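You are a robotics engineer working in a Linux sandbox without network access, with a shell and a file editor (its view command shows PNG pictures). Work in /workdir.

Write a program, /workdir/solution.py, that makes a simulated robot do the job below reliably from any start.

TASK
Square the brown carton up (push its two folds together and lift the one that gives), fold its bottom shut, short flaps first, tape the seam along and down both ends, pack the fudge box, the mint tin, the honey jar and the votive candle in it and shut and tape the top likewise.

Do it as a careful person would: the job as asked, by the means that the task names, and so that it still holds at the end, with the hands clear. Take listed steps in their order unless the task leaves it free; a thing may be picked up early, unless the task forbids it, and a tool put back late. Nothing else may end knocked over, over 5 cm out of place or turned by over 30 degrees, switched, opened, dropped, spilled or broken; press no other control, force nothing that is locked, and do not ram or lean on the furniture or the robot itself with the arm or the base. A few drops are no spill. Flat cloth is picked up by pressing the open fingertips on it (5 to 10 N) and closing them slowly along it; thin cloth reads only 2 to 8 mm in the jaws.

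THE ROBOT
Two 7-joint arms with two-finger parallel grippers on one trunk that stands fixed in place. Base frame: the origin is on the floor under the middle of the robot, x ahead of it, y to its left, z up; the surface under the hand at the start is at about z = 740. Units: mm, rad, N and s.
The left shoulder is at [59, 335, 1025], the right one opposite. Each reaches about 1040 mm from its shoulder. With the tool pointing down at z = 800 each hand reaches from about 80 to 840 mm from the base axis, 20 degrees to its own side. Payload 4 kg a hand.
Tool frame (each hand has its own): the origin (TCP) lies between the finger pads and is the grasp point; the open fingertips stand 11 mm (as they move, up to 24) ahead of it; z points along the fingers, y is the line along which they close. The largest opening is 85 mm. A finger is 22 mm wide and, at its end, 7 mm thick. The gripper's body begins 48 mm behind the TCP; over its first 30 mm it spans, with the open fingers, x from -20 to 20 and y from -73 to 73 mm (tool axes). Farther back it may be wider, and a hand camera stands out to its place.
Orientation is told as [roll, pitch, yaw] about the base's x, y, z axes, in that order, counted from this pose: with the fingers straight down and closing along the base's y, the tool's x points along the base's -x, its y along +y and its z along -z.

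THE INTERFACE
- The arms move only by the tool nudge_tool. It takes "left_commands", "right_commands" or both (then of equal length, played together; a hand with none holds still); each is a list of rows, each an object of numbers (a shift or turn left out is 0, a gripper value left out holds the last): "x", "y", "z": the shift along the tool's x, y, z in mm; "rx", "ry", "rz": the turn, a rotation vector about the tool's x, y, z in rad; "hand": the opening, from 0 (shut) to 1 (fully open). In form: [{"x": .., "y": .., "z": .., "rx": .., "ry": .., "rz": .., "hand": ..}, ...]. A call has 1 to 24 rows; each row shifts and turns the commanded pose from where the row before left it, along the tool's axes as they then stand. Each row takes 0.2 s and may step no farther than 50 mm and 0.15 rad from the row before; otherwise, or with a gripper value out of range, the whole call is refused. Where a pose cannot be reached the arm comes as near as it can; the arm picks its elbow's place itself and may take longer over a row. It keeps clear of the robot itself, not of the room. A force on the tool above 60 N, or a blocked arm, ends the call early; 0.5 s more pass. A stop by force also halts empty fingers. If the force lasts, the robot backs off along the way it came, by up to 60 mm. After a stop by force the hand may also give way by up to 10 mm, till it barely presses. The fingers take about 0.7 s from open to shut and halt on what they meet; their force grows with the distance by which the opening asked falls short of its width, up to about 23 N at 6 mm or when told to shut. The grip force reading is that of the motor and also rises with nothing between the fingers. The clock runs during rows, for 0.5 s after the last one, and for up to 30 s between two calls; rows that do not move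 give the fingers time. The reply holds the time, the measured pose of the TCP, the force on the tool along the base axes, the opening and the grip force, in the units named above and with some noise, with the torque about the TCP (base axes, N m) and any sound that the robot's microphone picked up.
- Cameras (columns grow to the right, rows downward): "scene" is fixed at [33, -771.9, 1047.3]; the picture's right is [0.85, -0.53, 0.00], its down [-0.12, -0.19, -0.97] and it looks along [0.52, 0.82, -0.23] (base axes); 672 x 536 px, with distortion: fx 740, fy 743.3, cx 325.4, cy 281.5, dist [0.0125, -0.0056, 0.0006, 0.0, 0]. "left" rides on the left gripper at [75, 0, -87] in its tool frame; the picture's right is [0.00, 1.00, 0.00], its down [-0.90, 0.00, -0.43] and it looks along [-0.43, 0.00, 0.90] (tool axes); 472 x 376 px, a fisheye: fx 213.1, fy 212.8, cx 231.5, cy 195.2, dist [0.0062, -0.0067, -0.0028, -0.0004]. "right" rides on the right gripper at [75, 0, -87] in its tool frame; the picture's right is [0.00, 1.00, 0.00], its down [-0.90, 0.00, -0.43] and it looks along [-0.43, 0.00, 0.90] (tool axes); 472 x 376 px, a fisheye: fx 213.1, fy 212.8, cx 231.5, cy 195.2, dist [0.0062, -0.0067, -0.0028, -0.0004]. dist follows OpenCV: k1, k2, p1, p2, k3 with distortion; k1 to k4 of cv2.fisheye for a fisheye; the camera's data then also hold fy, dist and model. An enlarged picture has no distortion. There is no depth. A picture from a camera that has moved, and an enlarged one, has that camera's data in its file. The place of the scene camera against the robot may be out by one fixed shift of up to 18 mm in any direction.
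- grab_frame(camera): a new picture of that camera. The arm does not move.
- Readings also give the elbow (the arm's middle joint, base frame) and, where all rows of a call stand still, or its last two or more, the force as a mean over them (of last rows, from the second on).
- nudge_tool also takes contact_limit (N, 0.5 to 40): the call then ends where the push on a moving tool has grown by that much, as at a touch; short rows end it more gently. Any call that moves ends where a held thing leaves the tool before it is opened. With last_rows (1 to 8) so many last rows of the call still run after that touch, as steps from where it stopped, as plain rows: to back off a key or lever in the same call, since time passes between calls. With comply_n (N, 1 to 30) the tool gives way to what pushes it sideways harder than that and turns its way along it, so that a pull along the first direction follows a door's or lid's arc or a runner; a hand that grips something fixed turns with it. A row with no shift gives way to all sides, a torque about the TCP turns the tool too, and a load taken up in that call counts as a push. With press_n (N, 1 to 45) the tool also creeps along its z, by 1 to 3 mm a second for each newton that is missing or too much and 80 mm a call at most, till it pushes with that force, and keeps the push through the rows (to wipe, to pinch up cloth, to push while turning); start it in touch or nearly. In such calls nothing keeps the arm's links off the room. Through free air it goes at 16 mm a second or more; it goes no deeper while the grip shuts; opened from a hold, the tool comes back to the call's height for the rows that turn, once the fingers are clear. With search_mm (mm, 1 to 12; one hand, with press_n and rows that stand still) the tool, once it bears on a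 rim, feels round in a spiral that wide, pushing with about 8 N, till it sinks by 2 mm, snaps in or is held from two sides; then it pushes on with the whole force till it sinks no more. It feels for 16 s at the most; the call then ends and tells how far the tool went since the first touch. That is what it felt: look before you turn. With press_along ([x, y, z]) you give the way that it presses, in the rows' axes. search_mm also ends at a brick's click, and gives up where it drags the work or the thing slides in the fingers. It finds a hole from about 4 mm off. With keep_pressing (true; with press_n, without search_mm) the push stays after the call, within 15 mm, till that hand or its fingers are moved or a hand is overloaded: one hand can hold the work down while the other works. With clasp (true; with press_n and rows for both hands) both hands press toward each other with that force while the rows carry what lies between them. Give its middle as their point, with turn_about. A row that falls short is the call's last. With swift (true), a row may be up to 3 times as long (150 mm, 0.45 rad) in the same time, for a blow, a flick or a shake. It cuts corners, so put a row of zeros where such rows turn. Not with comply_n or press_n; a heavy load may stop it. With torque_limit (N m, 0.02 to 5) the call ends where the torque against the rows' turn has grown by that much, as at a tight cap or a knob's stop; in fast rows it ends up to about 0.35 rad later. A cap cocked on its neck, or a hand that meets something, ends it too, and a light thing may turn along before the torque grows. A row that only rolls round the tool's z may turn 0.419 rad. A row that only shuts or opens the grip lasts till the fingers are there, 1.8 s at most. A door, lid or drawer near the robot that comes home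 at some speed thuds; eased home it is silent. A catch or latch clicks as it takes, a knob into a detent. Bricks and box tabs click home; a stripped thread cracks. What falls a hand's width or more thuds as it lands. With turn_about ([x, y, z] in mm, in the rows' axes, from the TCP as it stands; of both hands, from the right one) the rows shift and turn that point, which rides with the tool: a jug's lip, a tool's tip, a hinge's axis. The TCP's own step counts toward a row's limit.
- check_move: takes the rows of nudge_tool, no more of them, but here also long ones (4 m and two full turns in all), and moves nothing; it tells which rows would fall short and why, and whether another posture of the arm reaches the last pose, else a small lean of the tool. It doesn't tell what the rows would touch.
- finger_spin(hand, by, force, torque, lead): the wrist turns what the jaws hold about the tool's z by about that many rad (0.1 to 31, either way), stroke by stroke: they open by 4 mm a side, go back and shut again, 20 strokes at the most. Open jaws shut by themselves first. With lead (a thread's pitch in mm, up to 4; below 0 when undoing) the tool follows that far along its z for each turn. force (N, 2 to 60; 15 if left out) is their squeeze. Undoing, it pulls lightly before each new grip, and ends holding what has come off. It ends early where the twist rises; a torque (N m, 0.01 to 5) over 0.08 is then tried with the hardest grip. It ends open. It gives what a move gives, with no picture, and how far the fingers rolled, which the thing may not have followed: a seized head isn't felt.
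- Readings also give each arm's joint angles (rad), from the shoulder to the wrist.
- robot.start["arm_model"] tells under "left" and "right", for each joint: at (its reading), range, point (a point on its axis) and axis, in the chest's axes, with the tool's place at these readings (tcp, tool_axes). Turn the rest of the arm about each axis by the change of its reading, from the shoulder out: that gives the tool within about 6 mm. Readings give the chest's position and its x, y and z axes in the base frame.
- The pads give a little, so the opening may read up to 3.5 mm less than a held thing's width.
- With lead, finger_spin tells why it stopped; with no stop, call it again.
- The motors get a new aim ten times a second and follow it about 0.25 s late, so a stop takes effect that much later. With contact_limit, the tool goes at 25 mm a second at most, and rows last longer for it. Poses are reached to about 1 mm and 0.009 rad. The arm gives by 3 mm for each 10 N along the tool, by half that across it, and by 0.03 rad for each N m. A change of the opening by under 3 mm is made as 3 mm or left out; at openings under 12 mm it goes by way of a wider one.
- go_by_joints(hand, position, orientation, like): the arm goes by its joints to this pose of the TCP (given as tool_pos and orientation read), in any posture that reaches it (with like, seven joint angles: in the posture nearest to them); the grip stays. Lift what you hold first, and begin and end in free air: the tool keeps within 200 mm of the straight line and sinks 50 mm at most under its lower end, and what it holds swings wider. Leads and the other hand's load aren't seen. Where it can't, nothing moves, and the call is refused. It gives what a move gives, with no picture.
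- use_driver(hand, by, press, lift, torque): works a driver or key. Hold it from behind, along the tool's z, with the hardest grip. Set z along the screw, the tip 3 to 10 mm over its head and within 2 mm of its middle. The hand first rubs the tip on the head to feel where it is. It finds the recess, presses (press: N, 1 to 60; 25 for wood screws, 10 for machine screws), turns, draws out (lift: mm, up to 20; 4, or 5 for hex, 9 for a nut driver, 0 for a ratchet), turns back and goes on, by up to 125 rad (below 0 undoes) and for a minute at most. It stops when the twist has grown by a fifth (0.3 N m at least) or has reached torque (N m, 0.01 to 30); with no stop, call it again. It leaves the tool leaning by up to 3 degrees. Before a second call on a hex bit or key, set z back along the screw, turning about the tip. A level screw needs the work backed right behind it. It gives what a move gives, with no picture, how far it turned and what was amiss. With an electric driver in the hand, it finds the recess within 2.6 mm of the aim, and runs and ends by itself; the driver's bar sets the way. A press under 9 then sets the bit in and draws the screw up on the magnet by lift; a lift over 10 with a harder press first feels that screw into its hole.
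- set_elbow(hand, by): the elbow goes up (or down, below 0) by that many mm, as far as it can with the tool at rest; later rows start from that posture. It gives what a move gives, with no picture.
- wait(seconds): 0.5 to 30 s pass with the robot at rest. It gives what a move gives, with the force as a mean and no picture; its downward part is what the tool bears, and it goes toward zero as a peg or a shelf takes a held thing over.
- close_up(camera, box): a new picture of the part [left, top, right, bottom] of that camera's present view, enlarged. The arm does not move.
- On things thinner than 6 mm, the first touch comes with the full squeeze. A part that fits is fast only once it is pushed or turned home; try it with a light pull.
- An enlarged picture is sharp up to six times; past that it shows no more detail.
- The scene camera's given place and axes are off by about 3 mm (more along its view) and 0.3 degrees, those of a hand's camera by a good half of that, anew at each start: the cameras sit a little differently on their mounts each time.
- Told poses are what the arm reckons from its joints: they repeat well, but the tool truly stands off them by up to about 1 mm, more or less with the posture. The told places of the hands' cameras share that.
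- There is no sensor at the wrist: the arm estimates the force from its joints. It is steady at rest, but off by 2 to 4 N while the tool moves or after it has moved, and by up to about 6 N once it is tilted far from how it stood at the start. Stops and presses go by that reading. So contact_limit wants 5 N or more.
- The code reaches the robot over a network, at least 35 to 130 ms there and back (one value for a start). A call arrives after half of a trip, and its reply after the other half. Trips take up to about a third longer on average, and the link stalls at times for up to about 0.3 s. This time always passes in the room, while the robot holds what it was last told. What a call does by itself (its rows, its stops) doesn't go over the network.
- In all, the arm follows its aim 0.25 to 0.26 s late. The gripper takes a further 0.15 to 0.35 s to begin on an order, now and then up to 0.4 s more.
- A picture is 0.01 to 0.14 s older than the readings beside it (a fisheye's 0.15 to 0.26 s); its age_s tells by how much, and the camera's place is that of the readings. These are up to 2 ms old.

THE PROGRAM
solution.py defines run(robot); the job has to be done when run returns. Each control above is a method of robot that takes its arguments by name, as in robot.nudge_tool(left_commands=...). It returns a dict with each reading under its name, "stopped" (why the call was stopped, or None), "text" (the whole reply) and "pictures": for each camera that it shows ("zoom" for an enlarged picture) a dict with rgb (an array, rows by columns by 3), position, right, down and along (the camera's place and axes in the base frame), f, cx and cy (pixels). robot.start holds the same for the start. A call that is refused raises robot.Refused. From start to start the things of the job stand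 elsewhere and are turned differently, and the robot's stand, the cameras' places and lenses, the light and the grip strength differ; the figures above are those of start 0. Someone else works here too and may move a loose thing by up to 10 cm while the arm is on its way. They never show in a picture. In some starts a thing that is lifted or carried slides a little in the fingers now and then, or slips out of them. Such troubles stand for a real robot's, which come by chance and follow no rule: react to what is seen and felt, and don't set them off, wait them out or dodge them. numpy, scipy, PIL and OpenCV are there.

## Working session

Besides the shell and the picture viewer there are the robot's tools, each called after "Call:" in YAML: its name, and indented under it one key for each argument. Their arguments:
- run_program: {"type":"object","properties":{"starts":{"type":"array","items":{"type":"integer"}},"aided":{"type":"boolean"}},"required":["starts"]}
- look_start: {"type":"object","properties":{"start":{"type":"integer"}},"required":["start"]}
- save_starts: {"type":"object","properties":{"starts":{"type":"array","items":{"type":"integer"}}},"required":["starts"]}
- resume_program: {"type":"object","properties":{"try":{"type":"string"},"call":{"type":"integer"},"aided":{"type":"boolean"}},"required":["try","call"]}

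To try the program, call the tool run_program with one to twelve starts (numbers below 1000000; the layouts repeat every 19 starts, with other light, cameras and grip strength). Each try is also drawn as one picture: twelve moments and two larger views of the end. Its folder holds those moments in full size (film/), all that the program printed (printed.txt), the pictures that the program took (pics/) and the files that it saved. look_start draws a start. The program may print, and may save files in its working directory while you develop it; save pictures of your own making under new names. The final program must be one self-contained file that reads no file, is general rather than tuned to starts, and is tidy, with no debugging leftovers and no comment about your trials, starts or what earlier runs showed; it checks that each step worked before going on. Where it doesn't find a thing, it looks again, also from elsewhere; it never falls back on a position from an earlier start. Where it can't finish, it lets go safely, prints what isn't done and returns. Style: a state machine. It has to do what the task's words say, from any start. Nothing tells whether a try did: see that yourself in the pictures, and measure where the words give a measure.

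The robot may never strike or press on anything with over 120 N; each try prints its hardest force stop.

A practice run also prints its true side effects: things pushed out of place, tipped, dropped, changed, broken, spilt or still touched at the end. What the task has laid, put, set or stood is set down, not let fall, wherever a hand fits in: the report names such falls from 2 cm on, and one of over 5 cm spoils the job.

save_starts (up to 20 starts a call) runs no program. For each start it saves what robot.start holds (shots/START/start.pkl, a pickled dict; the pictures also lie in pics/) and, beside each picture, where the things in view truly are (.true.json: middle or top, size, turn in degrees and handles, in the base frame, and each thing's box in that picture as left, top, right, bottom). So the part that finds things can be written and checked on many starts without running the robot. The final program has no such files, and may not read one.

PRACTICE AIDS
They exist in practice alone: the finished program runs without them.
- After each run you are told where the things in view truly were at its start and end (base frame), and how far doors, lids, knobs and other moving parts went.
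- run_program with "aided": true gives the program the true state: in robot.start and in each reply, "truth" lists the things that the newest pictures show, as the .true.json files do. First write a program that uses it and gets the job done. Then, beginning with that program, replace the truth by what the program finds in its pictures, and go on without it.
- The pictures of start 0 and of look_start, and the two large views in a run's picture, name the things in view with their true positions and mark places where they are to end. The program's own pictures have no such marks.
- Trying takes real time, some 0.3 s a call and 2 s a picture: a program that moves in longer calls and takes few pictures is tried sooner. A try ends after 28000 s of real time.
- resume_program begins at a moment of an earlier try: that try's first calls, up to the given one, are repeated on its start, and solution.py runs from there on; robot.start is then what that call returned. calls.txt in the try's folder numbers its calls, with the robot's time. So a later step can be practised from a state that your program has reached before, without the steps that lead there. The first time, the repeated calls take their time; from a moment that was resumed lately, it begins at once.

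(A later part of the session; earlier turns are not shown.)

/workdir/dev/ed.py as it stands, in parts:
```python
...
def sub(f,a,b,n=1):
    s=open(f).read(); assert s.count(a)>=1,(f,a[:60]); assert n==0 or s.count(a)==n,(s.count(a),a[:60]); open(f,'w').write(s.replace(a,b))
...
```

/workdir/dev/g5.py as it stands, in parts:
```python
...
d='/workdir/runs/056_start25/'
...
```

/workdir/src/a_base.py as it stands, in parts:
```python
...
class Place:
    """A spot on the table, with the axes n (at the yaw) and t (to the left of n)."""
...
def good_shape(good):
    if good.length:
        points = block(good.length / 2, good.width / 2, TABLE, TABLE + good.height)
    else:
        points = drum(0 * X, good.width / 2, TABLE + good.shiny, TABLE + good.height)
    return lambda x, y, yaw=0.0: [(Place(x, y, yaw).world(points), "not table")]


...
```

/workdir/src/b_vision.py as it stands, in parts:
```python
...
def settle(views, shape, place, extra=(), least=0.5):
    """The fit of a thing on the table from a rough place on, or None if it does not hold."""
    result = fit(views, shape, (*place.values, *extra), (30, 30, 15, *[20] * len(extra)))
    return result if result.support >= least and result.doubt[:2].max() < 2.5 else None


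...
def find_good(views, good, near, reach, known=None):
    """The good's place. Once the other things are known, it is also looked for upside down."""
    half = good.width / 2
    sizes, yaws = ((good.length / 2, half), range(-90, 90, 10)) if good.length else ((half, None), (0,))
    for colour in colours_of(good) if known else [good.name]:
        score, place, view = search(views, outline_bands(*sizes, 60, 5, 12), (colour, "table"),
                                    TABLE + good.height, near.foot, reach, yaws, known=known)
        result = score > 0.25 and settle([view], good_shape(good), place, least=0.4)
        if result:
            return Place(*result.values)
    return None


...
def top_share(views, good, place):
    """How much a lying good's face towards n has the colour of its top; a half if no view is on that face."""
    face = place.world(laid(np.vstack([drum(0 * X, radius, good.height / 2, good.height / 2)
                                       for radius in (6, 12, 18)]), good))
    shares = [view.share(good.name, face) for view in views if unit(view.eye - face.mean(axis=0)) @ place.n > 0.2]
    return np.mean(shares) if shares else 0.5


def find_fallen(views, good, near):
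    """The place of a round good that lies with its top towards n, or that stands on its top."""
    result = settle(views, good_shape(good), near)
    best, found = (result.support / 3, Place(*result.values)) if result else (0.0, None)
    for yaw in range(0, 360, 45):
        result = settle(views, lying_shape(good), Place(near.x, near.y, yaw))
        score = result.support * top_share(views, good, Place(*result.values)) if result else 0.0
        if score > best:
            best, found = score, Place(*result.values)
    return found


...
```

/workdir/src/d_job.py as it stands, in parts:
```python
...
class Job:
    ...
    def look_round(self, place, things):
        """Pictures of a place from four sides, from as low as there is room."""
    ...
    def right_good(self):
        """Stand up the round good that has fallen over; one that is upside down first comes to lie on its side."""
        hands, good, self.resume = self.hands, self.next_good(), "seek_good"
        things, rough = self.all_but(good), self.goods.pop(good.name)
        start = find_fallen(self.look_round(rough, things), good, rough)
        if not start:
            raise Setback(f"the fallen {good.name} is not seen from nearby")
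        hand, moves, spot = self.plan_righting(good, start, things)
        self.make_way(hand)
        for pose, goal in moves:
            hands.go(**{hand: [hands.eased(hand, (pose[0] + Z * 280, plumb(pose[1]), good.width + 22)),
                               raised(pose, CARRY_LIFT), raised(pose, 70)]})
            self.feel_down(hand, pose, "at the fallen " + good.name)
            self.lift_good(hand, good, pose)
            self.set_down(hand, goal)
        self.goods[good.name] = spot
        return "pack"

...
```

```bash
cd /workdir; cat dev/xtip.py; echo ------; cat dev/dbg.py; echo ------; cat dev/b.py; echo -----; cat dev/va.py; echo ----; grep -E "TIP|STRAY|FALLEN|PLAN|top |STATE|SETBACK" runs/092_start171/log.txt | tail -90 | cut -c1-170
```

```text
# ---- practice only: tip the round goods over before they are packed
_pack=Job.pack; _tipped=set()
def _tp(self):
    good=self.next_good(); H=self.hands
    if good and not good.length and good.name not in _tipped and good.name in self.goods:
        _tipped.add(good.name); rng=np.random.default_rng(int(self.goods[good.name].x*1000))
        self.approach(good); p=self.goods[good.name]; things=self.all_but(good)
        for tries in range(2):
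            for yaw in rng.permutation(np.arange(0,360,60)):
                hand,moves,spot=_pr(self,good,Place(p.x,p.y,yaw),things)
                if len(moves)==1: break
            if len(moves)==1 or tries: break
            hand=self.pick(good); pose=self.lifted_from; self.set_down(hand,(pose[0]+spot.foot-self.goods[good.name].foot,pose[1])); self.goods[good.name]=Place(spot.x,spot.y); self.approach(good); p=self.goods[good.name]
        if len(moves)>1: log('   TIP impossible',good.name); return _pack(self)
        mode=rng.choice(['side','turned','turned','upside'] if good.height>30 else ['side','turned']); goal,pose=moves[0]; seq=[(pose,goal)]
        if mode=='upside': seq*=2
        a=0
        if mode=='turned':
            R0=plumb(goal[1]); c=p.at(0,0,TABLE+good.width/2+max(4,finger_length(good.width)-good.width/2+4)); a=float(rng.choice([-90,90,135,-135,180,45,-45]))
            R1=turn(Z,a)@R0
            if abs(H.arms[hand].roll(c,R1)-H.arms[hand].middle_roll)>150: R0,R1=turn(Z,180)@R0,turn(Z,180)@R1
            if min(things.room(c+Z*z,R,66) for R in(R0,R1) for z in(0,60,120))>6 and abs(H.arms[hand].roll(c,R0)-H.arms[hand].middle_roll)<160: seq.append(((c,R0),(c,R1)))
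            else: a=0
        log('   TIP',good.name,mode,hand,np.array(p.values[:2]),'top towards %.0f'%wrap(yaw+a))
        self.make_way(hand)
        for pose,goal in seq:
            H.go(**{hand:[H.eased(hand,(pose[0]+Z*280,plumb(pose[1]),good.width+22)),raised(pose,CARRY_LIFT),raised(pose,70)]})
            self.feel_down(hand,pose,'tip'); self.lift_good(hand,good,pose); self.set_down(hand,goal)
        log('   TIPPED')
    return _pack(self)
Job.pack=_tp
_ff=find_fallen
def find_fallen(*a):
    r=_ff(*a); log('   FALLEN',a[1].name,r and np.array(r.values)); return r
_fs=find_stray
def find_stray(*a):
    r=_fs(*a); log('   STRAY',a[1].name,r and np.array(r.values)); return r
_tsh=top_share
def top_share(*a):
    r=_tsh(*a); log('   top %.2f'%r); return r
_pr=Job.plan_righting
def _pr2(self,*a):
    r=_pr(self,*a); log('   PLAN',r[0],len(r[1]),np.array(r[2].values)); return r
Job.plan_righting=_pr2
------

# ======== development harness (not part of the solution)
import pickle, base64, traceback
np.set_printoptions(precision=1, suppress=True, linewidth=200)
_F=[]
def log(*a):
    if not _F: _F.append(open('log.txt','w'))
    print(*a,file=_F[0],flush=True)
class _Spy:
    def __init__(s,r): s.r=r; s.start=r.start; s.Refused=r.Refused; s.n=CALL; s.last=r.start; s.job=None; s.P={}; s.K=set()
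    def __getattr__(s,name):
        def f(**kw):
            s.n+=1; r=getattr(s.r,name)(**kw); s.last=r
            if name=='check_move': pass
            elif name!='grab_frame': s.line(name,r,kw)
            else: s.seen(r,kw['camera'])
            return r
        return f
    def things(s,r):
        t=r.get('truth') or []; t=t['things'] if isinstance(t,dict) else t
        return {x['name'].replace('brown carton ','').replace(' flap',''):x for x in t}
    def carton(s,T):
        c=T.get('brown carton')
        if not c: return ''
        out=''
        if 'left wall' in T and 'right wall' in T:
            m=(np.array(T['left wall']['centre'])+T['right wall']['centre'])/2; out='C(%.0f %.0f %.0f)'%tuple(m)
        out+=' y%d t%d '%(c['yaw']+90,c['tilt'])
        e=s.job.end[0]
        return out+' '.join('%s=%d'%(''.join(w[0] for w in n.split()),x['now']) for n,x in sorted(T.items()) if 'now' in x and (n=='right wall' or n.split()[1][0]==e and abs(x['now'])>=1))
    def line(s,name,r,kw):
        fr=[f for f in traceback.extract_stack() if f.name in vars(Job) and f.name not in('run','step')]
        H=s.job.hands; out=''
        for n,x in s.things(r).items():
            if n in('fudge box','mint tin','honey jar','votive candle','green tape gun','leaflet'):
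                c=np.array(x['centre'],float); o=s.P.get(n); held=[h for h in HANDS if H.load[h] and H.load[h] in n]
                if held:
                    p,R=np.array(r[held[0]+'_tool_pos']),Rotation.from_euler('xyz',r[held[0]+'_orientation']).as_matrix()@np.diag([-1.,1,-1]); c=R.T@(c-p); key=n+' held'; o=s.P.get(key); s.P.pop(n,None)
                    if o is None or norm(c-o)>3: log('    HELD',n,c,'tilt',x.get('tilt')); s.P[key]=c
                else:
                    s.P.pop(n+' held',None)
                    if o is None and c[2]<800 and n in s.K or o is not None and norm(c-o)>3: log('    MOVED' if o is not None else '    LAID',n,o,c,'yaw',x.get('yaw'),'tilt',x.get('tilt'))
                    if o is None or norm(c-o)>3: s.P[n]=c
                    s.K.add(n)
        for h in HANDS:
            if h+'_commands' in kw or kw.get('hand')==h:
                out+=' %s F[%.0f %.0f %.0f] e[%.0f %.0f %.0f] g%.0f q[%s] E[%.0f %.0f %.0f]'%(h[0].upper(),*(np.array(r[h+'_ft_force'])-H.zero[h]),*(np.array(r[h+'_tool_pos'])-H.aim[h][0]),r[h+'_width'],' '.join('%.1f'%v for v in r[h+'_joint angles']),*r[h+'_elbow'])
        txt=[l for l in r['text'].split('\n') if not l.startswith(('time_s','left_','right_','chest','left joints','right joints','stops so far'))]
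        if out or txt: log(' #%d t%.0f %s:%d'%(s.n,r['time_s'],fr[-1].name if fr else '',fr[-1].lineno if fr else 0),out,s.carton(s.things(r)) if TRUTH else '',*['\n    TXT '+t[:300] for t in txt])
    def seen(s,r,cam): s.T=s.things(r); log(' #%d pic %s'%(s.n,cam),s.carton(s.T))
_fit=fit
def fit(views,shape,values,*a,**k):
    r=_fit(views,shape,values,*a,**k); nm=shape.__qualname__.split('.')[0]
    log('   fit',nm,r.values,'s%.2f'%r.support,'d',r.doubt)
    if DRAW:
        for v in views:
            im=(v.picture['rgb']*(0.6+0.4*v.layers['seen'][...,None])).astype(np.uint8); im=cv2.resize(im,None,fx=1.5,fy=1.5); ps=shape(*r.values)
            for (pts,_),(i,j,sh,n) in zip(ps,silhouette(v,ps)):
                for u,w in v.project(pts[i]*(1-sh)+pts[j]*sh): cv2.circle(im,(int((u+.5)*1.5),int((w+.5)*1.5)),0,(255,0,255),1)
            _N[0]+=1; cv2.imwrite('fit_%03d_%s.jpg'%(_N[0],nm),im[...,::-1])
    return r
_N=[0]
_look=Hands.look
def _lk(self,*hs):
    V=_look(self,*hs)
    for h,v in zip(hs,V): pickle.dump((dict(v.picture),self.table[h],*self.pose(h),self.opening(h),{x:self.pose(x) for x in HANDS},getattr(self.robot,'T',None)),open('v_%03d_%s.pkl'%(self.robot.n,h),'wb'))
    return V
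Hands.look=_lk
def run(robot):
    spy=_Spy(robot); job=spy.job=Job(spy)
    first=[None]
    if BLOB:
        d=pickle.loads(base64.b64decode(BLOB)); first[0]=d.pop('_state'); h=d.pop('_hands')
        dec=lambda v:Place(*v[1]) if isinstance(v,tuple) and v and isinstance(v[0],str) and v[0]=='P' else {k:dec(x) for k,x in v.items()} if isinstance(v,dict) else v
        job.__dict__.update(dec(d)); job.gun_hold=Hold(*job.gun_hold); first[0]='spot_gun' if first[0]=='tape' else first[0]; job.hands.table=h['table']; job.hands.load=h['load']
    def wrap_state(state):
        step=getattr(job,state)
        def st():
            if first[0]:
                nxt,first[0]=first[0],None; return nxt
            enc=lambda v:('P',v.values) if isinstance(v,Place) else tuple(v) if isinstance(v,Hold) else {k:enc(x) for k,x in v.items()} if isinstance(v,dict) else v
            d=enc({k:v for k,v in job.__dict__.items() if k not in('robot','hands') and not callable(v)}); d['_state']=state; d['_hands']=dict(table=job.hands.table,load=job.hands.load)
            pickle.dump(d,open('ck_%03d_%s.pkl'%(spy.n,state),'wb'))
            log('STATE',state,job.end,'call',spy.n,'carton',np.array(job.carton.values),'station',job.station and np.array(job.station.values))
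            if STOP==state+':'+job.end: return None
            try: return step()
            except Exception as e: log('SETBACK',repr(e)); raise
        setattr(job,state,st)
    for name in 'survey reassess square_up stand_up fold_short fold_long tape seek_gun spot_gun topple_gun flip_gun stand_back check_tape turn_over check_open pack seek_good right_good drag_good finish'.split(): wrap_state(name)
    job.run()

_ts=taped_share
def taped_share(*a):
    r=_ts(*a); log('   taped %.2f'%r); return r

_ci=colour_inside
def colour_inside(*a):
    r=_ci(*a); log('   inside %.2f'%r); return r
_legs=Hands.legs
def _lg(self,hand,way):
    L=_legs(self,hand,way)
    for l in L:
        if abs(l.twist)>181: log('   LONG',hand,'%.0f'%l.twist)
    return L
Hands.legs=_lg
_ut=Hands.go_by_joints
def _u(self,hand,*a): log('   UNTWIST',hand,self.reading[hand+'_joint angles']); _ut(self,hand,*a)
Hands.go_by_joints=_u

_rp=Job.pick
def _pick(self,good):
    h,y=self.choose_grasp(good); log('   ROOM',good.name,h,'%.0f %.1f'%(y,self.room_to_pick(good,self.all_but(good),y)),np.array(self.goods[good.name].values)); return _rp(self,good)
Job.pick=_pick
------
import sys,base64,glob
# b.py [stop=state:end] [from=run:start:call] [final]
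o=dict(a.split('=') if '=' in a else (a,1) for a in sys.argv[1:])
src=''.join(open(f).read() for f in sorted(glob.glob('/workdir/src/*.py')))
if 'final' not in o:
    blob,call=None,0
    if 'from' in o:
        r,k,c=o['from'].split(':'); call=int(c); f=glob.glob('/workdir/runs/%03d_start%s/ck_%03d_*.pkl'%(int(r),k,call))[-1]; print('resume',f.split('/')[-2:],call)
        blob=base64.b64encode(open(f,'rb').read()).decode()
    src+='\nBLOB=%r\nCALL=%d\nSTOP=%r\nDRAW=True\nTRUTH=True\n'%(blob,call,o.get('stop'))+open('/workdir/dev/dbg.py').read()
    if 'x' in o: src+=open('/workdir/dev/'+o['x']).read()
open('/workdir/solution.py','w').write(src); compile(src,'solution.py','exec')
-----
# offline helpers: load saved views
import sys,pickle,glob
exec(open('/workdir/src/a_base.py').read()+open('/workdir/src/b_vision.py').read())
from PIL import Image
np.set_printoptions(precision=2,suppress=True,linewidth=200)
def load(run,call,hand=None):
    f=glob.glob('/workdir/runs/%03d_*/v_%03d_%s.pkl'%(run,call,hand or '*'))[0]
    return loadf(f)
def loadf(f):
    pic,tab,p,R,o,both,T=pickle.load(open(f,'rb')); v=View(pic,tab,p,R,o); v.both,v.T,v.pose,v.opening=both,T,(p,R),o
    return v
def draw(view,parts=(),scale=2,pts=()):
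    im=(view.picture['rgb']*(0.5+0.5*view.layers['seen'][...,None])).astype(np.uint8); im=cv2.resize(im,None,fx=scale,fy=scale,interpolation=cv2.INTER_CUBIC)
    for ps in parts:
        for (P,_),(a,b,s,n) in zip(ps,silhouette(view,ps)):
            for u,v in view.project(P[a]*(1-s)+P[b]*s): cv2.circle(im,(int((u+.5)*scale),int((v+.5)*scale)),0,(255,0,255),1)
    for P in pts:
        for u,v in view.project(P): cv2.circle(im,(int((u+.5)*scale),int((v+.5)*scale)),0,(0,255,255),1)
    return im
def save(ims,cols,name='/workdir/pics/m.png'):
    ims=list(ims); ims+=[ims[0]*0]*(-len(ims)%cols)
    Image.fromarray(np.vstack([np.hstack(ims[i:i+cols]) for i in range(0,len(ims),cols)])).save(name)
import json
TOOLCAM=np.array([[0,1,0],[-0.9026,0,-0.4305],[-0.4305,0,0.9026]])
def loadp(run,start,n,hand,opening=85,ref='first',loaded=False):
    d=glob.glob('/workdir/runs/%03d_start%s'%(run,start))[0]
    p=json.load(open(d+'/pics/%03d_%s.json'%(n,hand))); p['rgb']=np.array(Image.open(d+'/pics/%03d_%s.png'%(n,hand)).convert('RGB'))
    R=np.column_stack([p['right'],p['down'],p['along']])@TOOLCAM; pos=np.array(p['position'])-R@vec(75,0,-87)
    if isinstance(ref,str): ref=loadp(run,start,0,hand,85,None).reference
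    v=View(p,ref,pos,R,opening,loaded); v.pose=(pos,R); return v
----
STATE survey bottom call 0 carton [ 450. -150.    0.] station None
STATE square_up bottom call 4 carton [ 438.7 -193.     3.8] station [ 440. -200.    0.]
STATE stand_up bottom call 19 carton [ 434.3 -183.6    4.1] station [ 440. -200.    0.]
STATE fold_short bottom call 47 carton [ 440. -200.    0.] station [ 440. -200.    0.]
STATE fold_long bottom call 58 carton [ 442.3 -198.9   -0.5] station [ 440. -200.    0.]
STATE spot_gun bottom call 72 carton [ 443.8 -198.3    4.3] station [ 440. -200.    0.]
STATE tape bottom call 75 carton [ 443.8 -198.3    4.3] station [ 440. -200.    0.]
STATE check_tape bottom call 133 carton [ 442.8 -197.3    4.3] station [ 440. -200.    0.]
STATE turn_over bottom call 147 carton [ 444.7 -198.2    4.4] station [ 440. -200.    0.]
STATE check_open top call 167 carton [ 440. -200.    0.] station [ 440. -200.    0.]
STATE pack top call 170 carton [ 444.6 -200.5   -0.5] station [ 440. -200.    0.]
STATE pack top call 195 carton [ 440.3 -199.3    0.5] station [ 440. -200.    0.]
   TIP impossible mint tin
STATE pack top call 249 carton [ 440.6 -199.     0.4] station [ 440. -200.    0.]
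   TIP impossible honey jar
STATE pack top call 303 carton [ 440.8 -199.2    0.3] station [ 440. -200.    0.]
   TIP votive candle upside left [540.4 174.8] top towards 60
   TIPPED
STATE pack top call 355 carton [ 442.8 -198.8    0.3] station [ 440. -200.    0.]
STATE fold_short top call 355 carton [ 442.8 -198.8    0.3] station [ 440. -200.    0.]
```

```bash
cd /workdir; cat src/c_motion.py
```

```text
# ---------------------------------------------------------------- motion

class Arm:
    """What one arm can reach."""

    def __init__(self, start, hand):
        model, chest = start["arm_model"][hand], np.array(start["chest axes"], float)
        self.shoulder = model["point"][1] @ chest + start["chest position"]
        self.roll_sense = np.sign(np.dot(model["axis"][6], model["tool_axes"][2]))
        self.middle_roll = 12.0 * SIDE[hand]

    def roll(self, position, orientation):
        """How far the wrist is rolled in a pose with the fingers down and the elbow up."""
        roll = bearing(self.wrist(position, orientation)) - bearing(orientation[:, 0])
        return self.middle_roll + wrap(roll - self.middle_roll)

    def wrist(self, position, orientation, *_):
        """Where the wrist is in that pose, from the shoulder."""
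        return position - orientation[:, 2] * WRIST_BACK - self.shoulder

    def bend(self, position, orientation, *_):
        """How far the wrist is bent in that pose, with the elbow up."""
        wrist = self.wrist(position, orientation)
        up, _, outward = frame(wrist, Z).T
        along = min(1.0, (wrist @ wrist + FOREARM ** 2 - UPPER_ARM ** 2) / (2 * FOREARM * norm(wrist)))
        forearm = outward * along - up * math.sqrt(max(0.0, 1 - along ** 2))
        return math.degrees(math.acos(np.clip(forearm @ orientation[:, 2], -1, 1)))

    def strain(self, waypoints):
        """By how much the wrist comes too near to the shoulder or too far from it, or bends too far."""
        distances = [norm(self.wrist(*waypoint)) for waypoint in waypoints]
        return (lack(min(distances), FULL_REACH[0]) + lack(FULL_REACH[1], max(distances))
                + 3 * lack(FULL_BEND, max(self.bend(*waypoint) for waypoint in waypoints)))

    def eased(self, waypoint):
        """The waypoint, shifted level as far as it takes to be within easy reach."""
        wrist = self.wrist(*waypoint)
        level = np.clip(norm(wrist[:2]), *np.sqrt(lack(wrist[2] ** 2, np.square(EASY_REACH))))
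        return (waypoint[0] + (level / norm(wrist[:2]) - 1) * wrist * (1, 1, 0), *waypoint[1:])


class Leg:
    """The way between two waypoints: a straight line, a swing of the fingers and a twist about them."""

    def __init__(self, start, end):
        self.start, self.end = start, end
        axis = np.cross(start[1][:, 2], end[1][:, 2])
        self.axis = axis if norm(axis) > 1e-9 else X
        self.swing = math.degrees(math.atan2(norm(axis), start[1][:, 2] @ end[1][:, 2]))
        self.twist = bearing((turn(self.axis, self.swing) @ start[1]).T @ end[1][:, 0])
        self.length = norm(end[0] - start[0])

    @property
    def angle(self):
        return math.hypot(self.swing, self.twist)

    def pose(self, share):
        return (self.start[0] + (self.end[0] - self.start[0]) * share,
                turn(self.axis, self.swing * share) @ self.start[1] @ turn(Z, self.twist * share), *self.end[2:])


class Hands:
    """Both arms, moved through waypoints in the base frame."""

    def __init__(self, robot):
        self.robot, self.reading = robot, robot.start
        self.arms = {hand: Arm(robot.start, hand) for hand in HANDS}
        self.aim = {hand: self.pose(hand) for hand in HANDS}
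        self.zero = {hand: np.zeros(3) for hand in HANDS}
        self.load = dict.fromkeys(HANDS)
        self.table = {}
        self.sounds = []

    def pose(self, hand):
        orientation = Rotation.from_euler("xyz", self.reading[hand + "_orientation"]).as_matrix()
        return np.array(self.reading[hand + "_tool_pos"], float), orientation @ TOOL_AT_REST

    def opening(self, hand):
        return float(np.clip(self.reading[hand + "_width"], 0, FULL_OPENING))

    def force(self, hand):
        """The force on the tool since it was last tared."""
        return np.array(self.reading[hand + "_ft_force"], float) - self.zero[hand]

    def tare(self, hand):
        self.zero[hand] = np.array(self.reading[hand + "_ft_force"], float)

    def true_up(self, *hands):
        """In free air: take the measured pose for the aim and the measured force for none."""
        for hand in hands or HANDS:
            position, orientation = self.pose(hand)
            askew = Rotation.from_matrix(orientation.T @ self.aim[hand][1]).magnitude() > 0.015
            self.aim[hand] = position, orientation if askew else self.aim[hand][1]
            self.tare(hand)

    def wait(self, seconds):
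        self.take(self.robot.wait(seconds=seconds))

    def take(self, reading):
        self.reading = reading
        self.sounds += re.findall(r"heard: ([^\n]*)", reading["text"])

    def heard(self, sound):
        return any(sound in line for line in self.sounds)

    def view(self, hand, picture):
        view = View(picture, self.table.get(hand), *self.pose(hand), self.opening(hand), bool(self.load[hand]))
        self.table[hand] = view.reference
        return view

    def look(self, *hands):
        self.wait(0.5)
        return [self.view(hand, self.robot.grab_frame(camera=hand)["pictures"][hand]) for hand in hands]

    def grip(self, hand, opening):
        self.go(**{hand: [(*self.aim[hand], opening)]})
        self.wait(0.5)

    def joints(self, hand):
        return np.array(self.reading[hand + "_joint angles"], float)

    def astray(self, hand):
        """Whether an arm with its fingers down is far from its usual posture."""
        return np.any(np.abs(self.joints(hand) - USUAL_POSTURE) > POSTURE_SLACK)

    def go_by_joints(self, hand, position, orientation):
        """Bring the hand to a pose in free air, with the arm in its usual posture."""
        angles = Rotation.from_matrix(orientation @ TOOL_AT_REST).as_euler("xyz")
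        self.take(self.robot.go_by_joints(hand=hand, position=position.tolist(), orientation=angles.tolist(),
                                          like=USUAL_POSTURE))
        self.true_up(hand)

    def elbow_to(self, hand, height=math.inf):
        """Swing an elbow towards that height, or to the top; one order takes it only part of the way."""
        for _ in range(3):
            before = self.reading[hand + "_elbow"][2]
            if abs(height - before) < 12:
                return
            with suppress(self.robot.Refused):
                self.take(self.robot.set_elbow(hand=hand, by=float(np.clip(height - before, -150, 150))))
            if abs(self.reading[hand + "_elbow"][2] - before) < 12:
                return

    def eased(self, hand, waypoint):
        return self.arms[hand].eased(waypoint)

    def strain(self, pairs):
        return sum(self.arms[hand].strain(way) for hand, way in zip(HANDS, zip(*pairs)))

    def shifted(self, hand, shift, *opening):
        return (self.aim[hand][0] + shift, self.aim[hand][1], *opening)

    def both(self, pairs, **options):
        """Go through pairs of (left, right) waypoints."""
        return self.go([pair[0] for pair in pairs], [pair[1] for pair in pairs], **options)

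    def reach(self, pair):
        """Go to a pair of waypoints in stages, and lift an elbow that swings out till its wrist straightens."""
        legs = [self.legs(hand, [waypoint])[0] for hand, waypoint in zip(HANDS, pair)]
        for share in (1 / 3, 2 / 3, 1):
            self.both([[leg.pose(share) for leg in legs]])
            for hand in HANDS:
                if abs(self.joints(hand)[5]) < 1:
                    self.elbow_to(hand)

    def go(self, left=(), right=(), step=48.0, spin=8.3, touch=None):
        """Go through the waypoints, the hands reaching their k-th ones together.

        No row is longer than step or turns by more than spin. With touch, a push of that
        many N ends the move, and the result is False.
        """
        legs = {hand: self.legs(hand, way) for hand, way in zip(HANDS, (left, right)) if len(way)}
        poses = {hand: [] for hand in legs}
        for together in zip_longest(*legs.values()):
            count = max(max(1, math.ceil(max(leg.length / step, leg.angle / spin) - 1e-6))
                        for leg in together if leg)
            for hand, leg in zip(legs, together):
                poses[hand] += [leg.pose((k + 1) / count) if leg else poses[hand][-1] for k in range(count)]
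        return self.play(poses, touch)

    def legs(self, hand, way):
        """The legs between the waypoints: the long way round where the wrist's stop is between."""
        arm, legs = self.arms[hand], []
        roll = arm.roll_sense * math.degrees(self.joints(hand)[6])
        for start, end in zip([self.aim[hand], *way], way):
            leg = Leg(start, end)
            roll += leg.twist
            if end[1][2, 2] < -0.8:
                wanted = arm.roll(*end[:2])
                turns = round((wanted - roll) / 360)
                if leg.angle > 40:
                    leg.twist, roll = leg.twist + 360 * turns, wanted
                else:
                    roll = wanted - 360 * turns
            legs.append(leg)
        return legs

    def rows(self, hand, poses):
        """The rows that lead from the hand's aim through the poses."""
        rows = []
        for position, orientation, *opening in poses:
            here, axes = self.aim[hand]
            change = [*axes.T @ (position - here), *Rotation.from_matrix(axes.T @ orientation).as_rotvec()]
            rows.append(dict(zip(("x", "y", "z", "rx", "ry", "rz"), map(float, change))))
            if opening:
                rows[-1]["hand"] = min(1.0, opening[0] / FULL_OPENING)
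            self.aim[hand] = position, orientation
        return rows

    def play(self, poses, touch):
        """Send the poses, 24 to a call; a row that falls a little short does not end the move."""
        for first in range(0, max(map(len, poses.values()), default=0), 24):
            commands = {hand + "_commands": self.rows(hand, way[first:first + 24]) for hand, way in poses.items()}
            self.take(self.robot.nudge_tool(**commands, **({"contact_limit": touch} if touch else {})))
            stop = self.reading["stopped"] or ""
            short = re.search(r".*out of reach.*short by (\S+) mm and (\S+) rad.*", self.reading["text"])
            if not (stop or short):
                continue
            aims = self.aim
            self.aim = {hand: self.pose(hand) if stop or hand in poses else aims[hand] for hand in HANDS}
            if touch and "as much as was asked" in stop:
                return False
            if stop and "left the tool" not in stop:
                raise Setback(stop)
            if not stop and (float(short[1]) > 8 or float(short[2]) > 0.05):
                raise OutOfReach(short[0])
            self.wait(0.5)
            self.check_loads()
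            played = first + int(re.search(r"row (\d+)", stop or short[0])[1]) - bool(stop)
            return self.go(**{hand: poses[hand][played:] if hand in poses else [aims[hand]] for hand in HANDS},
                           touch=touch)
        self.check_loads()
        return True

    def check_loads(self):
        for hand, load in self.load.items():
            if load and self.opening(hand) < 8:
                self.load[hand] = None
                raise Setback(f"the {load} slipped out of the {hand} hand")


def above(point, distance, yaw=0.0, opening=FULL_OPENING):
    """The waypoint that has a hand's camera that far over the point."""
    return (point + Z * (distance - CAMERA_BACK) - heading(yaw) * CAMERA_OUT,
            frame(-Z, heading(yaw)), opening)


def clasp(point, along, gap, camera, slant):
    """Both shut hands at the carton's end walls, their fingers slanted about the camera's side."""
    outward, pair = np.cross(camera, along), []
    for side in (1, -1):
        axes = frame(-side * along * cos(slant) - outward * sin(slant), camera)
        upper_edge = 7 * (outward * cos(slant) - side * along * sin(slant))
        pair.append(tip_at(point + side * along * (HALF_LENGTH + gap) + 7 * outward - upper_edge, axes))
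    return pair
```

```bash
cd /workdir/dev; cat chk.py; cat vv.py; cat pp.py; grep -E "TIP|STRAY|FALLEN|PLAN|top |STATE pack|STATE seek|STATE right|STATE drag|SETBACK|fit good|fit lying|ROOM" ../runs/092_start157/log.txt | tail -70 | cut -c1-150
```

```text
import sys,glob,json,cv2,numpy as np
# chk.py RUN -> pics/m.png (goods in the open carton), pics/m2.png (tape on the ends)
rows=[];tp=[]
for d in sorted(glob.glob('/workdir/runs/%03d_start*'%int(sys.argv[1]))):
    k=d.split('start')[1]
    P=[(f[:-5],json.load(open(f))['position']) for f in sorted(glob.glob(d+'/pics/*_[lr]*.json'))]
    def im(f,box,s):
        a=cv2.imread(f+'.png')[box[1]:box[3],box[0]:box[2]]; a=cv2.resize(a,None,fx=s,fy=s,interpolation=cv2.INTER_AREA).copy(); return a
    f=[f for f,p in P if f.endswith('right') and abs(p[2]-1127.5)<3][-1]
    a=im(f,(110,10,354,200),1.25); cv2.putText(a,k,(4,16),0,.6,(0,255,255),2); rows.append(a)
    r=[]
    for z in(1090,1016):
        pr=[(a,b) for (a,p),(b,q) in zip(P,P[1:]) if a.endswith('left') and b.endswith('right') and abs(p[2]-z)<3 and abs(q[2]-z)<3 and abs(p[1]-q[1]-540)<15][-1]
        r+=[im(pr[0],(280,30,440,220),.95),im(pr[1],(24,30,184,220),.95)]
    a=np.hstack(r); cv2.putText(a,k+' bottom',(4,16),0,.5,(0,255,255),1); cv2.putText(a,'top',(310,16),0,.5,(0,255,255),1); tp.append(np.pad(a,((1,1),(3,3),(0,0))))
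def grid(L,n):
    while len(L)%n: L.append(0*L[0])
    return np.vstack([np.hstack(L[i:i+n]) for i in range(0,len(L),n)])
cv2.imwrite('/workdir/pics/m.png',grid(rows,4)); cv2.imwrite('/workdir/pics/m2.png',grid(tp,2))
import sys,pickle,glob,cv2,numpy as np
# vv.py run start call[l|r] ... [crop=N] -> pics/m.png
r,k=sys.argv[1:3]; d=glob.glob('/workdir/runs/%03d_start%s'%(int(r),k))[0]
ims=[]; crop=None
for a in sys.argv[3:]:
    if a.startswith('crop='): crop=int(a[5:])
for a in sys.argv[3:]:
    if a.startswith('crop='): continue
    h={'l':'left','r':'right'}.get(a[-1],'*'); n=int(a.rstrip('lr'))
    fs=sorted(glob.glob(d+'/v_*_%s.pkl'%h),key=lambda f:abs(int(f.split('v_')[-1][:3])-n))
    p=pickle.load(open(fs[0],'rb')); im=p[0]['rgb']
    if crop: im=im[195-crop-20:195+crop-20,232-crop:232+crop]; im=cv2.resize(im,(420,420),interpolation=cv2.INTER_CUBIC)
    else: im=im[:,30:-30]
    im=im.copy(); cv2.putText(im,fs[0].split('/')[-1][2:-4],(5,15),0,0.5,(255,255,0),1); ims.append(im)
while len(ims)%3 and len(ims)>3: ims.append(0*ims[0])
cv2.imwrite('/workdir/pics/m.png',np.vstack([np.hstack(ims[i:i+3]) for i in range(0,len(ims),3)])[...,::-1])
import sys,glob,cv2,numpy as np
# pp.py run start name... (pics of a run) -> pics/m.png
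r,k=sys.argv[1:3]; d=glob.glob('/workdir/runs/%03d_start%s'%(int(r),k))[0]; ims=[]
for a in sys.argv[3:]:
    f=glob.glob(d+'/pics/%03d_%s*.png'%(int(a.rstrip('lr')),a[-1] if a[-1] in 'lr' else ''))[0]
    im=cv2.imread(f)[:,30:-30].copy(); cv2.putText(im,f.split('/')[-1][:-4],(5,15),0,0.5,(0,255,255),1); ims.append(im)
while len(ims)%3 and len(ims)>3: ims.append(0*ims[0])
cv2.imwrite('/workdir/pics/m.png',np.vstack([np.hstack(ims[i:i+3]) for i in range(0,len(ims),3)]))
STATE pack top call 221 carton [ 454.1 -249.4   -0.2] station [ 450. -250.    0.]
   ROOM fudge box left 246 17.7 [466.4 -41.9  65.8]
   fit good_shape [466.4 -43.7  66.2] s0.95 d [0.3 0.3 0.6]
   fit good_shape [466.3 -43.3  66.1] s0.96 d [0.3 0.3 0.6]
   fit good_shape [466.4 -43.5  65.7] s0.90 d [0.4 0.4 0.9]
STATE pack top call 246 carton [ 454.3 -250.3   -0.5] station [ 450. -250.    0.]
   fit good_shape [450.4 122.4  -0.7] s0.93 d [ 0.4  0.5 10.5]
   TIP mint tin side left [450.4 122.4] top towards -120
   TIPPED
   ROOM mint tin right 105 39.9 [450.4 122.4  -0.7]
   fit good_shape [450.2 117.3  -4. ] s0.56 d [ 0.7  0.9 13. ]
   fit good_shape [452.9 111.4  -2.9] s0.44 d [ 0.8  1.  12.9]
   fit good_shape [448.  119.1  -3.1] s0.35 d [ 0.9  1.3 13.4]
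SETBACK Setback('the mint tin has been moved')
STATE pack top call 278 carton [ 454.3 -250.3   -0.5] station [ 450. -250.    0.]
   ROOM mint tin right 0 39.9 [450.2 117.3  -4. ]
   fit good_shape [445.1 128.9   0.3] s0.39 d [ 1.2  1.  13.7]
SETBACK Setback('the mint tin is not where it was')
STATE pack top call 287 carton [ 454.3 -250.3   -0.5] station [ 450. -250.    0.]
STATE seek_good top call 287 carton [ 454.3 -250.3   -0.5] station [ 450. -250.    0.]
   fit good_shape [451.  122.1  -3.9] s0.48 d [ 0.9  1.  13.1]
STATE pack top call 291 carton [ 454.3 -250.3   -0.5] station [ 450. -250.    0.]
   ROOM mint tin right 165 39.9 [451.  122.1  -3.9]
   fit good_shape [452.9 111.1   2.1] s0.44 d [ 0.9  0.8 13.2]
   fit good_shape [467.5 119.6  -0.3] s0.51 d [ 1.   0.8 13.3]
SETBACK Setback('the mint tin has been moved')
STATE pack top call 303 carton [ 454.3 -250.3   -0.5] station [ 450. -250.    0.]
STATE drag_good top call 303 carton [ 454.3 -250.3   -0.5] station [ 450. -250.    0.]
STATE pack top call 309 carton [ 454.3 -250.3   -0.5] station [ 450. -250.    0.]
   ROOM mint tin right 135 39.9 [532.9 111.1   2.1]
   fit good_shape [428.2 131.4  -2. ] s0.56 d [ 0.8  1.  13.3]
   fit good_shape [430.1 131.   -2. ] s0.54 d [ 0.7  1.  12.6]
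   fit good_shape [428.9 119.9  -0.1] s0.39 d [ 0.8  1.3 13.4]
SETBACK Setback('the mint tin has been moved')
STATE pack top call 326 carton [ 454.3 -250.3   -0.5] station [ 450. -250.    0.]
   ROOM mint tin right 15 39.9 [430.1 131.   -2. ]
   fit good_shape [385.1  17.    0. ] s0.00 d [30. 30. 15.]
SETBACK Setback('the mint tin is not where it was')
STATE pack top call 335 carton [ 454.3 -250.3   -0.5] station [ 450. -250.    0.]
STATE seek_good top call 335 carton [ 454.3 -250.3   -0.5] station [ 450. -250.    0.]
   fit good_shape [433.5 130.2  -6. ] s0.34 d [ 0.9  1.2 13.5]
   fit good_shape [ 707.5 -401.3   -5.6] s0.63 d [ 1.5  1.2 12.9]
STATE pack top call 339 carton [ 454.3 -250.3   -0.5] station [ 450. -250.    0.]
   ROOM mint tin right 225 2.0 [ 707.5 -401.3   -5.6]
   fit good_shape [ 707.1 -403.7   -1.5] s0.38 d [ 1.   1.1 13.6]
SETBACK Setback('the mint tin is not where it was')
STATE pack top call 348 carton [ 454.3 -250.3   -0.5] station [ 450. -250.    0.]
STATE seek_good top call 348 carton [ 454.3 -250.3   -0.5] station [ 450. -250.    0.]
   fit good_shape [434.9 132.2  -3.1] s0.46 d [ 0.7  1.1 13. ]
STATE pack top call 352 carton [ 454.3 -250.3   -0.5] station [ 450. -250.    0.]
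STATE drag_good top call 352 carton [ 454.3 -250.3   -0.5] station [ 450. -250.    0.]
STATE pack top call 358 carton [ 454.3 -250.3   -0.5] station [ 450. -250.    0.]
   ROOM mint tin right 135 39.9 [514.9 132.2  -3.1]
   fit good_shape [426.8 131.6  -0.6] s0.49 d [ 0.7  0.8 12.5]
   fit good_shape [424.4 133.3  -3.5] s0.51 d [ 0.7  0.8 12.7]
   fit good_shape [423.5 133.1  -5.4] s0.52 d [ 0.7  1.  12.7]
   fit good_shape [420.3 139.8  -3.6] s0.21 d [ 1.6  1.7 14.1]
SETBACK Setback('the mint tin has been moved')
STATE pack top call 378 carton [ 454.3 -250.3   -0.5] station [ 450. -250.    0.]
   ROOM mint tin right 15 39.9 [424.4 133.3  -3.5]
   fit good_shape [382.4  16.3   0. ] s0.00 d [30. 30. 15.]
SETBACK Setback('the mint tin is not where it was')
STATE pack top call 387 carton [ 454.3 -250.3   -0.5] station [ 450. -250.    0.]
STATE seek_good top call 387 carton [ 454.3 -250.3   -0.5] station [ 450. -250.    0.]
   fit good_shape [426.7 136.2  -4.4] s0.38 d [ 1.1  1.1 13.4]
   fit good_shape [ 707.4 -401.6    0.9] s0.64 d [ 1.5  1.3 13.5]
STATE pack top call 391 carton [ 454.3 -250.3   -0.5] station [ 450. -250.    0.]
   ROOM mint tin right 225 2.2 [ 707.4 -401.6    0.9]
   fit good_shape [ 707.1 -403.8   -3. ] s0.38 d [ 1.   1.1 13. ]
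SETBACK Setback('the mint tin is not where it was')
```

```bash
cd /workdir/dev; cat > sup.py <<'EOF'
import glob,re,collections,numpy as np
S=collections.defaultdict(list)
for f in sorted(glob.glob('/workdir/runs/0[78]*_start*/log.txt')):
    run=int(f.split('/')[3][:3])
    if run<76: continue
    good=None;k=0;st=None
    for l in open(f):
        if l.startswith('STATE'): st=l.split()[1]; good=None
        m=re.match(r'\s+ROOM (\w+ \w+)',l)
        if m: good=m[1];k=0
        m=re.match(r'\s+fit good_shape .* s([\d.]+) d',l)
        if m:
            S[(good or st)].append((float(m[1]),f.split('/')[3],k)); k+=1
for g,v in S.items():
    a=np.array([x[0] for x in v]); print(g,len(a),np.percentile(a,[0,1,5,25,50]).round(2)); print('   ',sorted(v)[:12])
EOF
python3 sup.py
```

```text
survey 288 [0.7  0.8  0.87 0.96 0.99]
    [(0.7, '088_start163', 1), (0.77, '080_start120', 1), (0.77, '088_start162', 0), (0.8, '078_start112', 1), (0.8, '083_start142', 1), (0.81, '080_start128', 2), (0.82, '080_start121', 1), (0.82, '086_start154', 1), (0.84, '080_start123', 1), (0.84, '088_start161', 1), (0.85, '086_start153', 0), (0.86, '080_start124', 0)]
fudge box 248 [0.   0.   0.91 0.98 1.  ]
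    [(0.0, '080_start124', 1), (0.0, '080_start126', 1), (0.0, '083_start143', 1), (0.0, '086_start145', 1), (0.0, '086_start147', 1), (0.82, '083_start143', 3), (0.84, '078_start119', 2), (0.84, '088_start157', 2), (0.85, '083_start143', 0), (0.87, '083_start143', 2), (0.89, '078_start119', 0), (0.89, '083_start143', 1)]
mint tin 243 [0.   0.   0.77 0.9  0.95]
    [(0.0, '076_start98', 1), (0.0, '078_start111', 1), (0.0, '078_start113', 1), (0.0, '080_start127', 1), (0.0, '088_start163', 1), (0.28, '078_start111', 0), (0.75, '076_start105', 0), (0.75, '078_start117', 0), (0.75, '080_start121', 0), (0.77, '076_start105', 1), (0.77, '080_start131', 0), (0.77, '083_start136', 0)]
honey jar 223 [0.   0.76 0.89 0.97 0.99]
    [(0.0, '083_start133', 1), (0.0, '088_start158', 1), (0.75, '078_start116', 2), (0.81, '078_start116', 0), (0.84, '076_start105', 2), (0.84, '085_start142', 2), (0.85, '078_start116', 1), (0.85, '083_start135', 3), (0.85, '086_start154', 2), (0.88, '080_start123', 2), (0.88, '086_start154', 1), (0.89, '076_start99', 1)]
votive candle 220 [0.   0.78 0.87 0.95 0.99]
    [(0.0, '078_start109', 1), (0.0, '078_start116', 1), (0.78, '080_start127', 0), (0.8, '086_start144', 2), (0.81, '086_start144', 1), (0.83, '080_start127', 2), (0.85, '076_start106', 0), (0.85, '080_start127', 1), (0.86, '076_start106', 1), (0.87, '078_start108', 2), (0.87, '086_start148', 2), (0.87, '088_start165', 2)]
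seek_good 1 [0.95 0.95 0.95 0.95 0.95]
    [(0.95, '078_start111', 1)]
```

```bash
cd /workdir/dev; cat > e93.py <<'EOF'
from ed import *
sub(B,'''        result = score > 0.25 and settle([view], good_shape(good), place, least=0.4)
''','''        result = score > 0.25 and settle([view], good_shape(good), place, least=0.62)
''')
sub(B,'''        score = result.support * top_share(views, good, Place(*result.values)) if result else 0.0
''','''        score = result.support * min(1, 4 * top_share(views, good, Place(*result.values))) if result else 0.0
''')
sub(B,'''    """How much a lying good's face towards n has the colour of its top; a half if no view is on that face."""''',
'''    """How much a lying good's face towards n has the colour of its top; an eighth if no view is on that face."""''')
sub(B,'''    return np.mean(shares) if shares else 0.5
''','''    return np.mean(shares) if shares else 0.125
''')
sub(D,'''        start = find_fallen(self.look_round(rough, things), good, rough)
        if not start:
''','''        views = self.look_round(rough, things)
        start = find_fallen(views, good, rough)
        if not start:
''')
EOF
grep -n "find_fallen" -A12 ../src/b_vision.py | head -30; grep -E "TIP|STRAY|FALLEN|PLAN|top |STATE pack|STATE seek|STATE right|STATE drag|SETBACK|fit good|fit lying|ROOM" ../runs/091_start155/log.txt | head -60 | cut -c1-150; grep -B3 -A12 "TIPPED" ../runs/092_start171/log.txt | grep -E "fit|ROOM|TIP"
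```

```text
264:def find_fallen(views, good, near):
265-    """The place of a round good that lies with its top towards n, or that stands on its top."""
266-    result = settle(views, good_shape(good), near)
267-    best, found = (result.support / 3, Place(*result.values)) if result else (0.0, None)
268-    for yaw in range(0, 360, 45):
269-        result = settle(views, lying_shape(good), Place(near.x, near.y, yaw))
270-        score = result.support * top_share(views, good, Place(*result.values)) if result else 0.0
271-        if score > best:
272-            best, found = score, Place(*result.values)
273-    return found
274-
275-
276-def gun_likeness(view, place, rest):
STATE pack top call 196 carton [ 445.3 -197.3   -0.2] station [ 440. -200.    0.]
   fit good_shape [389.  155.1   1.7] s0.77 d [ 0.7  0.6 12. ]
   PLAN left 2 [450. 180.  45.]
   PLAN left 2 [450. 180.  45.]
   PLAN left 2 [450. 180.  45.]
   PLAN left 2 [450. 180.  45.]
   PLAN left 2 [450. 180.  45.]
   PLAN left 2 [450. 180.  45.]
   PLAN left 2 [450. 180.  45.]
   PLAN left 2 [450. 180.  45.]
   PLAN left 2 [450. 180.  45.]
   PLAN left 2 [450. 180.  45.]
   PLAN left 2 [450. 180.  45.]
   PLAN left 2 [450. 180.  45.]
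   TIP impossible mint tin
   ROOM mint tin left 315 39.9 [389.  155.1   1.7]
   fit good_shape [389.1 155.3  -1.9] s0.79 d [ 0.7  0.6 11.6]
   fit good_shape [386.8 156.   -3.3] s0.92 d [ 0.5  0.5 10.2]
   fit good_shape [384.9 156.8  -5.8] s1.00 d [ 0.6  0.5 10.5]
STATE pack top call 226 carton [ 445.3 -197.4   -0.2] station [ 440. -200.    0.]
   fit good_shape [379.4 245.2  -4.3] s1.00 d [ 0.4  0.3 11. ]
   PLAN left 2 [370. 300.  90.]
   PLAN left 1 [379.4 245.2  90. ]
   TIP honey jar turned left [379.4 245.2] top towards -180
   TIPPED
   ROOM honey jar left 330 48.7 [379.4 245.2  -4.3]
SETBACK Setback('the honey jar is not where it was')
STATE pack top call 263 carton [ 445.3 -197.4   -0.2] station [ 440. -200.    0.]
STATE seek_good top call 263 carton [ 445.3 -197.4   -0.2] station [ 440. -200.    0.]
   fit good_shape [624.4  65.9  -1.5] s0.99 d [ 0.4  0.4 11. ]
   fit good_shape [386.4 246.7   4.7] s0.76 d [ 0.5  0.9 13.4]
   fit good_shape [624.4  65.9   0.4] s0.97 d [ 0.4  0.5 10.3]
   fit good_shape [ 529.7 -395.6    1. ] s0.00 d [30. 30. 15.]
   fit good_shape [385.7 248.1   4. ] s0.81 d [ 0.5  0.8 12. ]
   fit good_shape [623.4  72.7  -2.6] s0.90 d [ 0.8  1.7 13.3]
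   fit good_shape [ 744.2 -301.4   -5.2] s0.56 d [ 1.6  1.3 14.2]
STATE pack top call 283 carton [ 445.3 -197.4   -0.2] station [ 440. -200.    0.]
   ROOM honey jar left 270 48.7 [623.4  72.7  -2.6]
SETBACK Setback('the honey jar is not where it was')
STATE pack top call 292 carton [ 445.3 -197.4   -0.2] station [ 440. -200.    0.]
STATE seek_good top call 292 carton [ 445.3 -197.4   -0.2] station [ 440. -200.    0.]
   fit good_shape [624.2  66.2   0.1] s1.00 d [ 0.4  0.4 10.7]
   fit good_shape [386.1 246.2  -8.4] s0.81 d [ 0.4  0.9 12.5]
   fit good_shape [623.9  66.    2.5] s0.99 d [ 0.4  0.5 10.5]
   fit good_shape [ 510.9 -364.3    1.8] s0.12 d [ 2.9  1.9 14.5]
   fit good_shape [385.2 248.1   1.5] s0.79 d [ 0.5  0.9 12.2]
   fit good_shape [623.8  72.7  -1.9] s0.93 d [ 0.7  1.7 13.2]
   fit good_shape [ 744.4 -300.6    1.7] s0.52 d [ 1.6  1.4 13.9]
STATE pack top call 312 carton [ 445.3 -197.4   -0.2] station [ 440. -200.    0.]
   ROOM honey jar left 30 48.7 [623.8  72.7  -1.9]
SETBACK Setback('the honey jar is not where it was')
STATE pack top call 321 carton [ 445.3 -197.4   -0.2] station [ 440. -200.    0.]
STATE seek_good top call 321 carton [ 445.3 -197.4   -0.2] station [ 440. -200.    0.]
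   fit good_shape [624.   66.1   3.2] s1.00 d [ 0.4  0.4 10.3]
   fit good_shape [386.6 246.4   2.8] s0.65 d [ 0.5  0.9 13.3]
   fit good_shape [624.2  66.1  -1.8] s0.94 d [ 0.4  0.5 10. ]
   fit good_shape [ 535.1 -403.9   -0.3] s0.00 d [30. 30. 15.]
   fit good_shape [385.7 248.2  -0.7] s0.74 d [ 0.5  1.  12.3]
   fit good_shape [ 613.7 -457.1   -2.5] s0.22 d [ 1.5  2.2 14.3]
   fit good_shape [623.4  66.9  -0.4] s1.00 d [ 0.4  0.4 10.4]
   TIPPED
   ROOM votive candle left 330 45.7 [540.4 174.8   5.4]
   fit good_shape [541.4 177.9  -3.5] s0.92 d [ 0.5  0.4 10.4]
   fit good_shape [540.7 178.    0. ] s0.94 d [ 0.5  0.4 10.7]
   fit good_shape [540.5 178.4   0.6] s0.97 d [ 0.7  0.5 12.2]
```

```bash
cd /workdir/dev; ls ../runs/092_start171/v_3[2-5]* ../runs/091_start155/v_*; python3 vv.py 92 171 290 300 335 339 343 354 crop=110
```

```text
../runs/091_start155/v_201_left.pkl
../runs/091_start155/v_206_left.pkl
../runs/091_start155/v_209_left.pkl
../runs/091_start155/v_212_left.pkl
../runs/091_start155/v_218_left.pkl
../runs/091_start155/v_226_left.pkl
../runs/091_start155/v_231_left.pkl
../runs/091_start155/v_259_left.pkl
../runs/091_start155/v_267_left.pkl
../runs/091_start155/v_267_right.pkl
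../runs/091_start155/v_271_left.pkl
../runs/091_start155/v_271_right.pkl
../runs/091_start155/v_275_left.pkl
../runs/091_start155/v_275_right.pkl
../runs/091_start155/v_279_left.pkl
../runs/091_start155/v_279_right.pkl
../runs/091_start155/v_283_left.pkl
../runs/091_start155/v_283_right.pkl
../runs/091_start155/v_288_left.pkl
../runs/091_start155/v_296_left.pkl
../runs/091_start155/v_296_right.pkl
../runs/091_start155/v_300_left.pkl
../runs/091_start155/v_300_right.pkl
../runs/091_start155/v_304_left.pkl
../runs/091_start155/v_304_right.pkl
../runs/091_start155/v_308_left.pkl
../runs/091_start155/v_308_right.pkl
../runs/091_start155/v_312_left.pkl
../runs/091_start155/v_312_right.pkl
../runs/091_start155/v_317_left.pkl
../runs/091_start155/v_325_left.pkl
../runs/091_start155/v_325_right.pkl
../runs/091_start155/v_329_left.pkl
../runs/091_start155/v_329_right.pkl
../runs/091_start155/v_333_left.pkl
../runs/091_start155/v_333_right.pkl
../runs/091_start155/v_337_left.pkl
../runs/091_start155/v_337_right.pkl
../runs/091_start155/v_341_left.pkl
../runs/091_start155/v_341_right.pkl
../runs/091_start155/v_344_right.pkl
../runs/091_start155/v_346_right.pkl
../runs/091_start155/v_352_left.pkl
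../runs/091_start155/v_355_left.pkl
../runs/091_start155/v_358_left.pkl
../runs/091_start155/v_361_left.pkl
../runs/091_start155/v_389_left.pkl
../runs/091_start155/v_392_left.pkl
../runs/091_start155/v_395_left.pkl
../runs/091_start155/v_401_left.pkl
../runs/091_start155/v_409_left.pkl
../runs/091_start155/v_414_left.pkl
../runs/091_start155/v_419_left.pkl
../runs/091_start155/v_422_left.pkl
../runs/091_start155/v_425_left.pkl
../runs/091_start155/v_431_left.pkl
../runs/091_start155/v_439_left.pkl
../runs/092_start171/v_335_left.pkl
../runs/092_start171/v_338_left.pkl
../runs/092_start171/v_341_left.pkl
../runs/092_start171/v_347_left.pkl
../runs/092_start171/v_355_left.pkl
```

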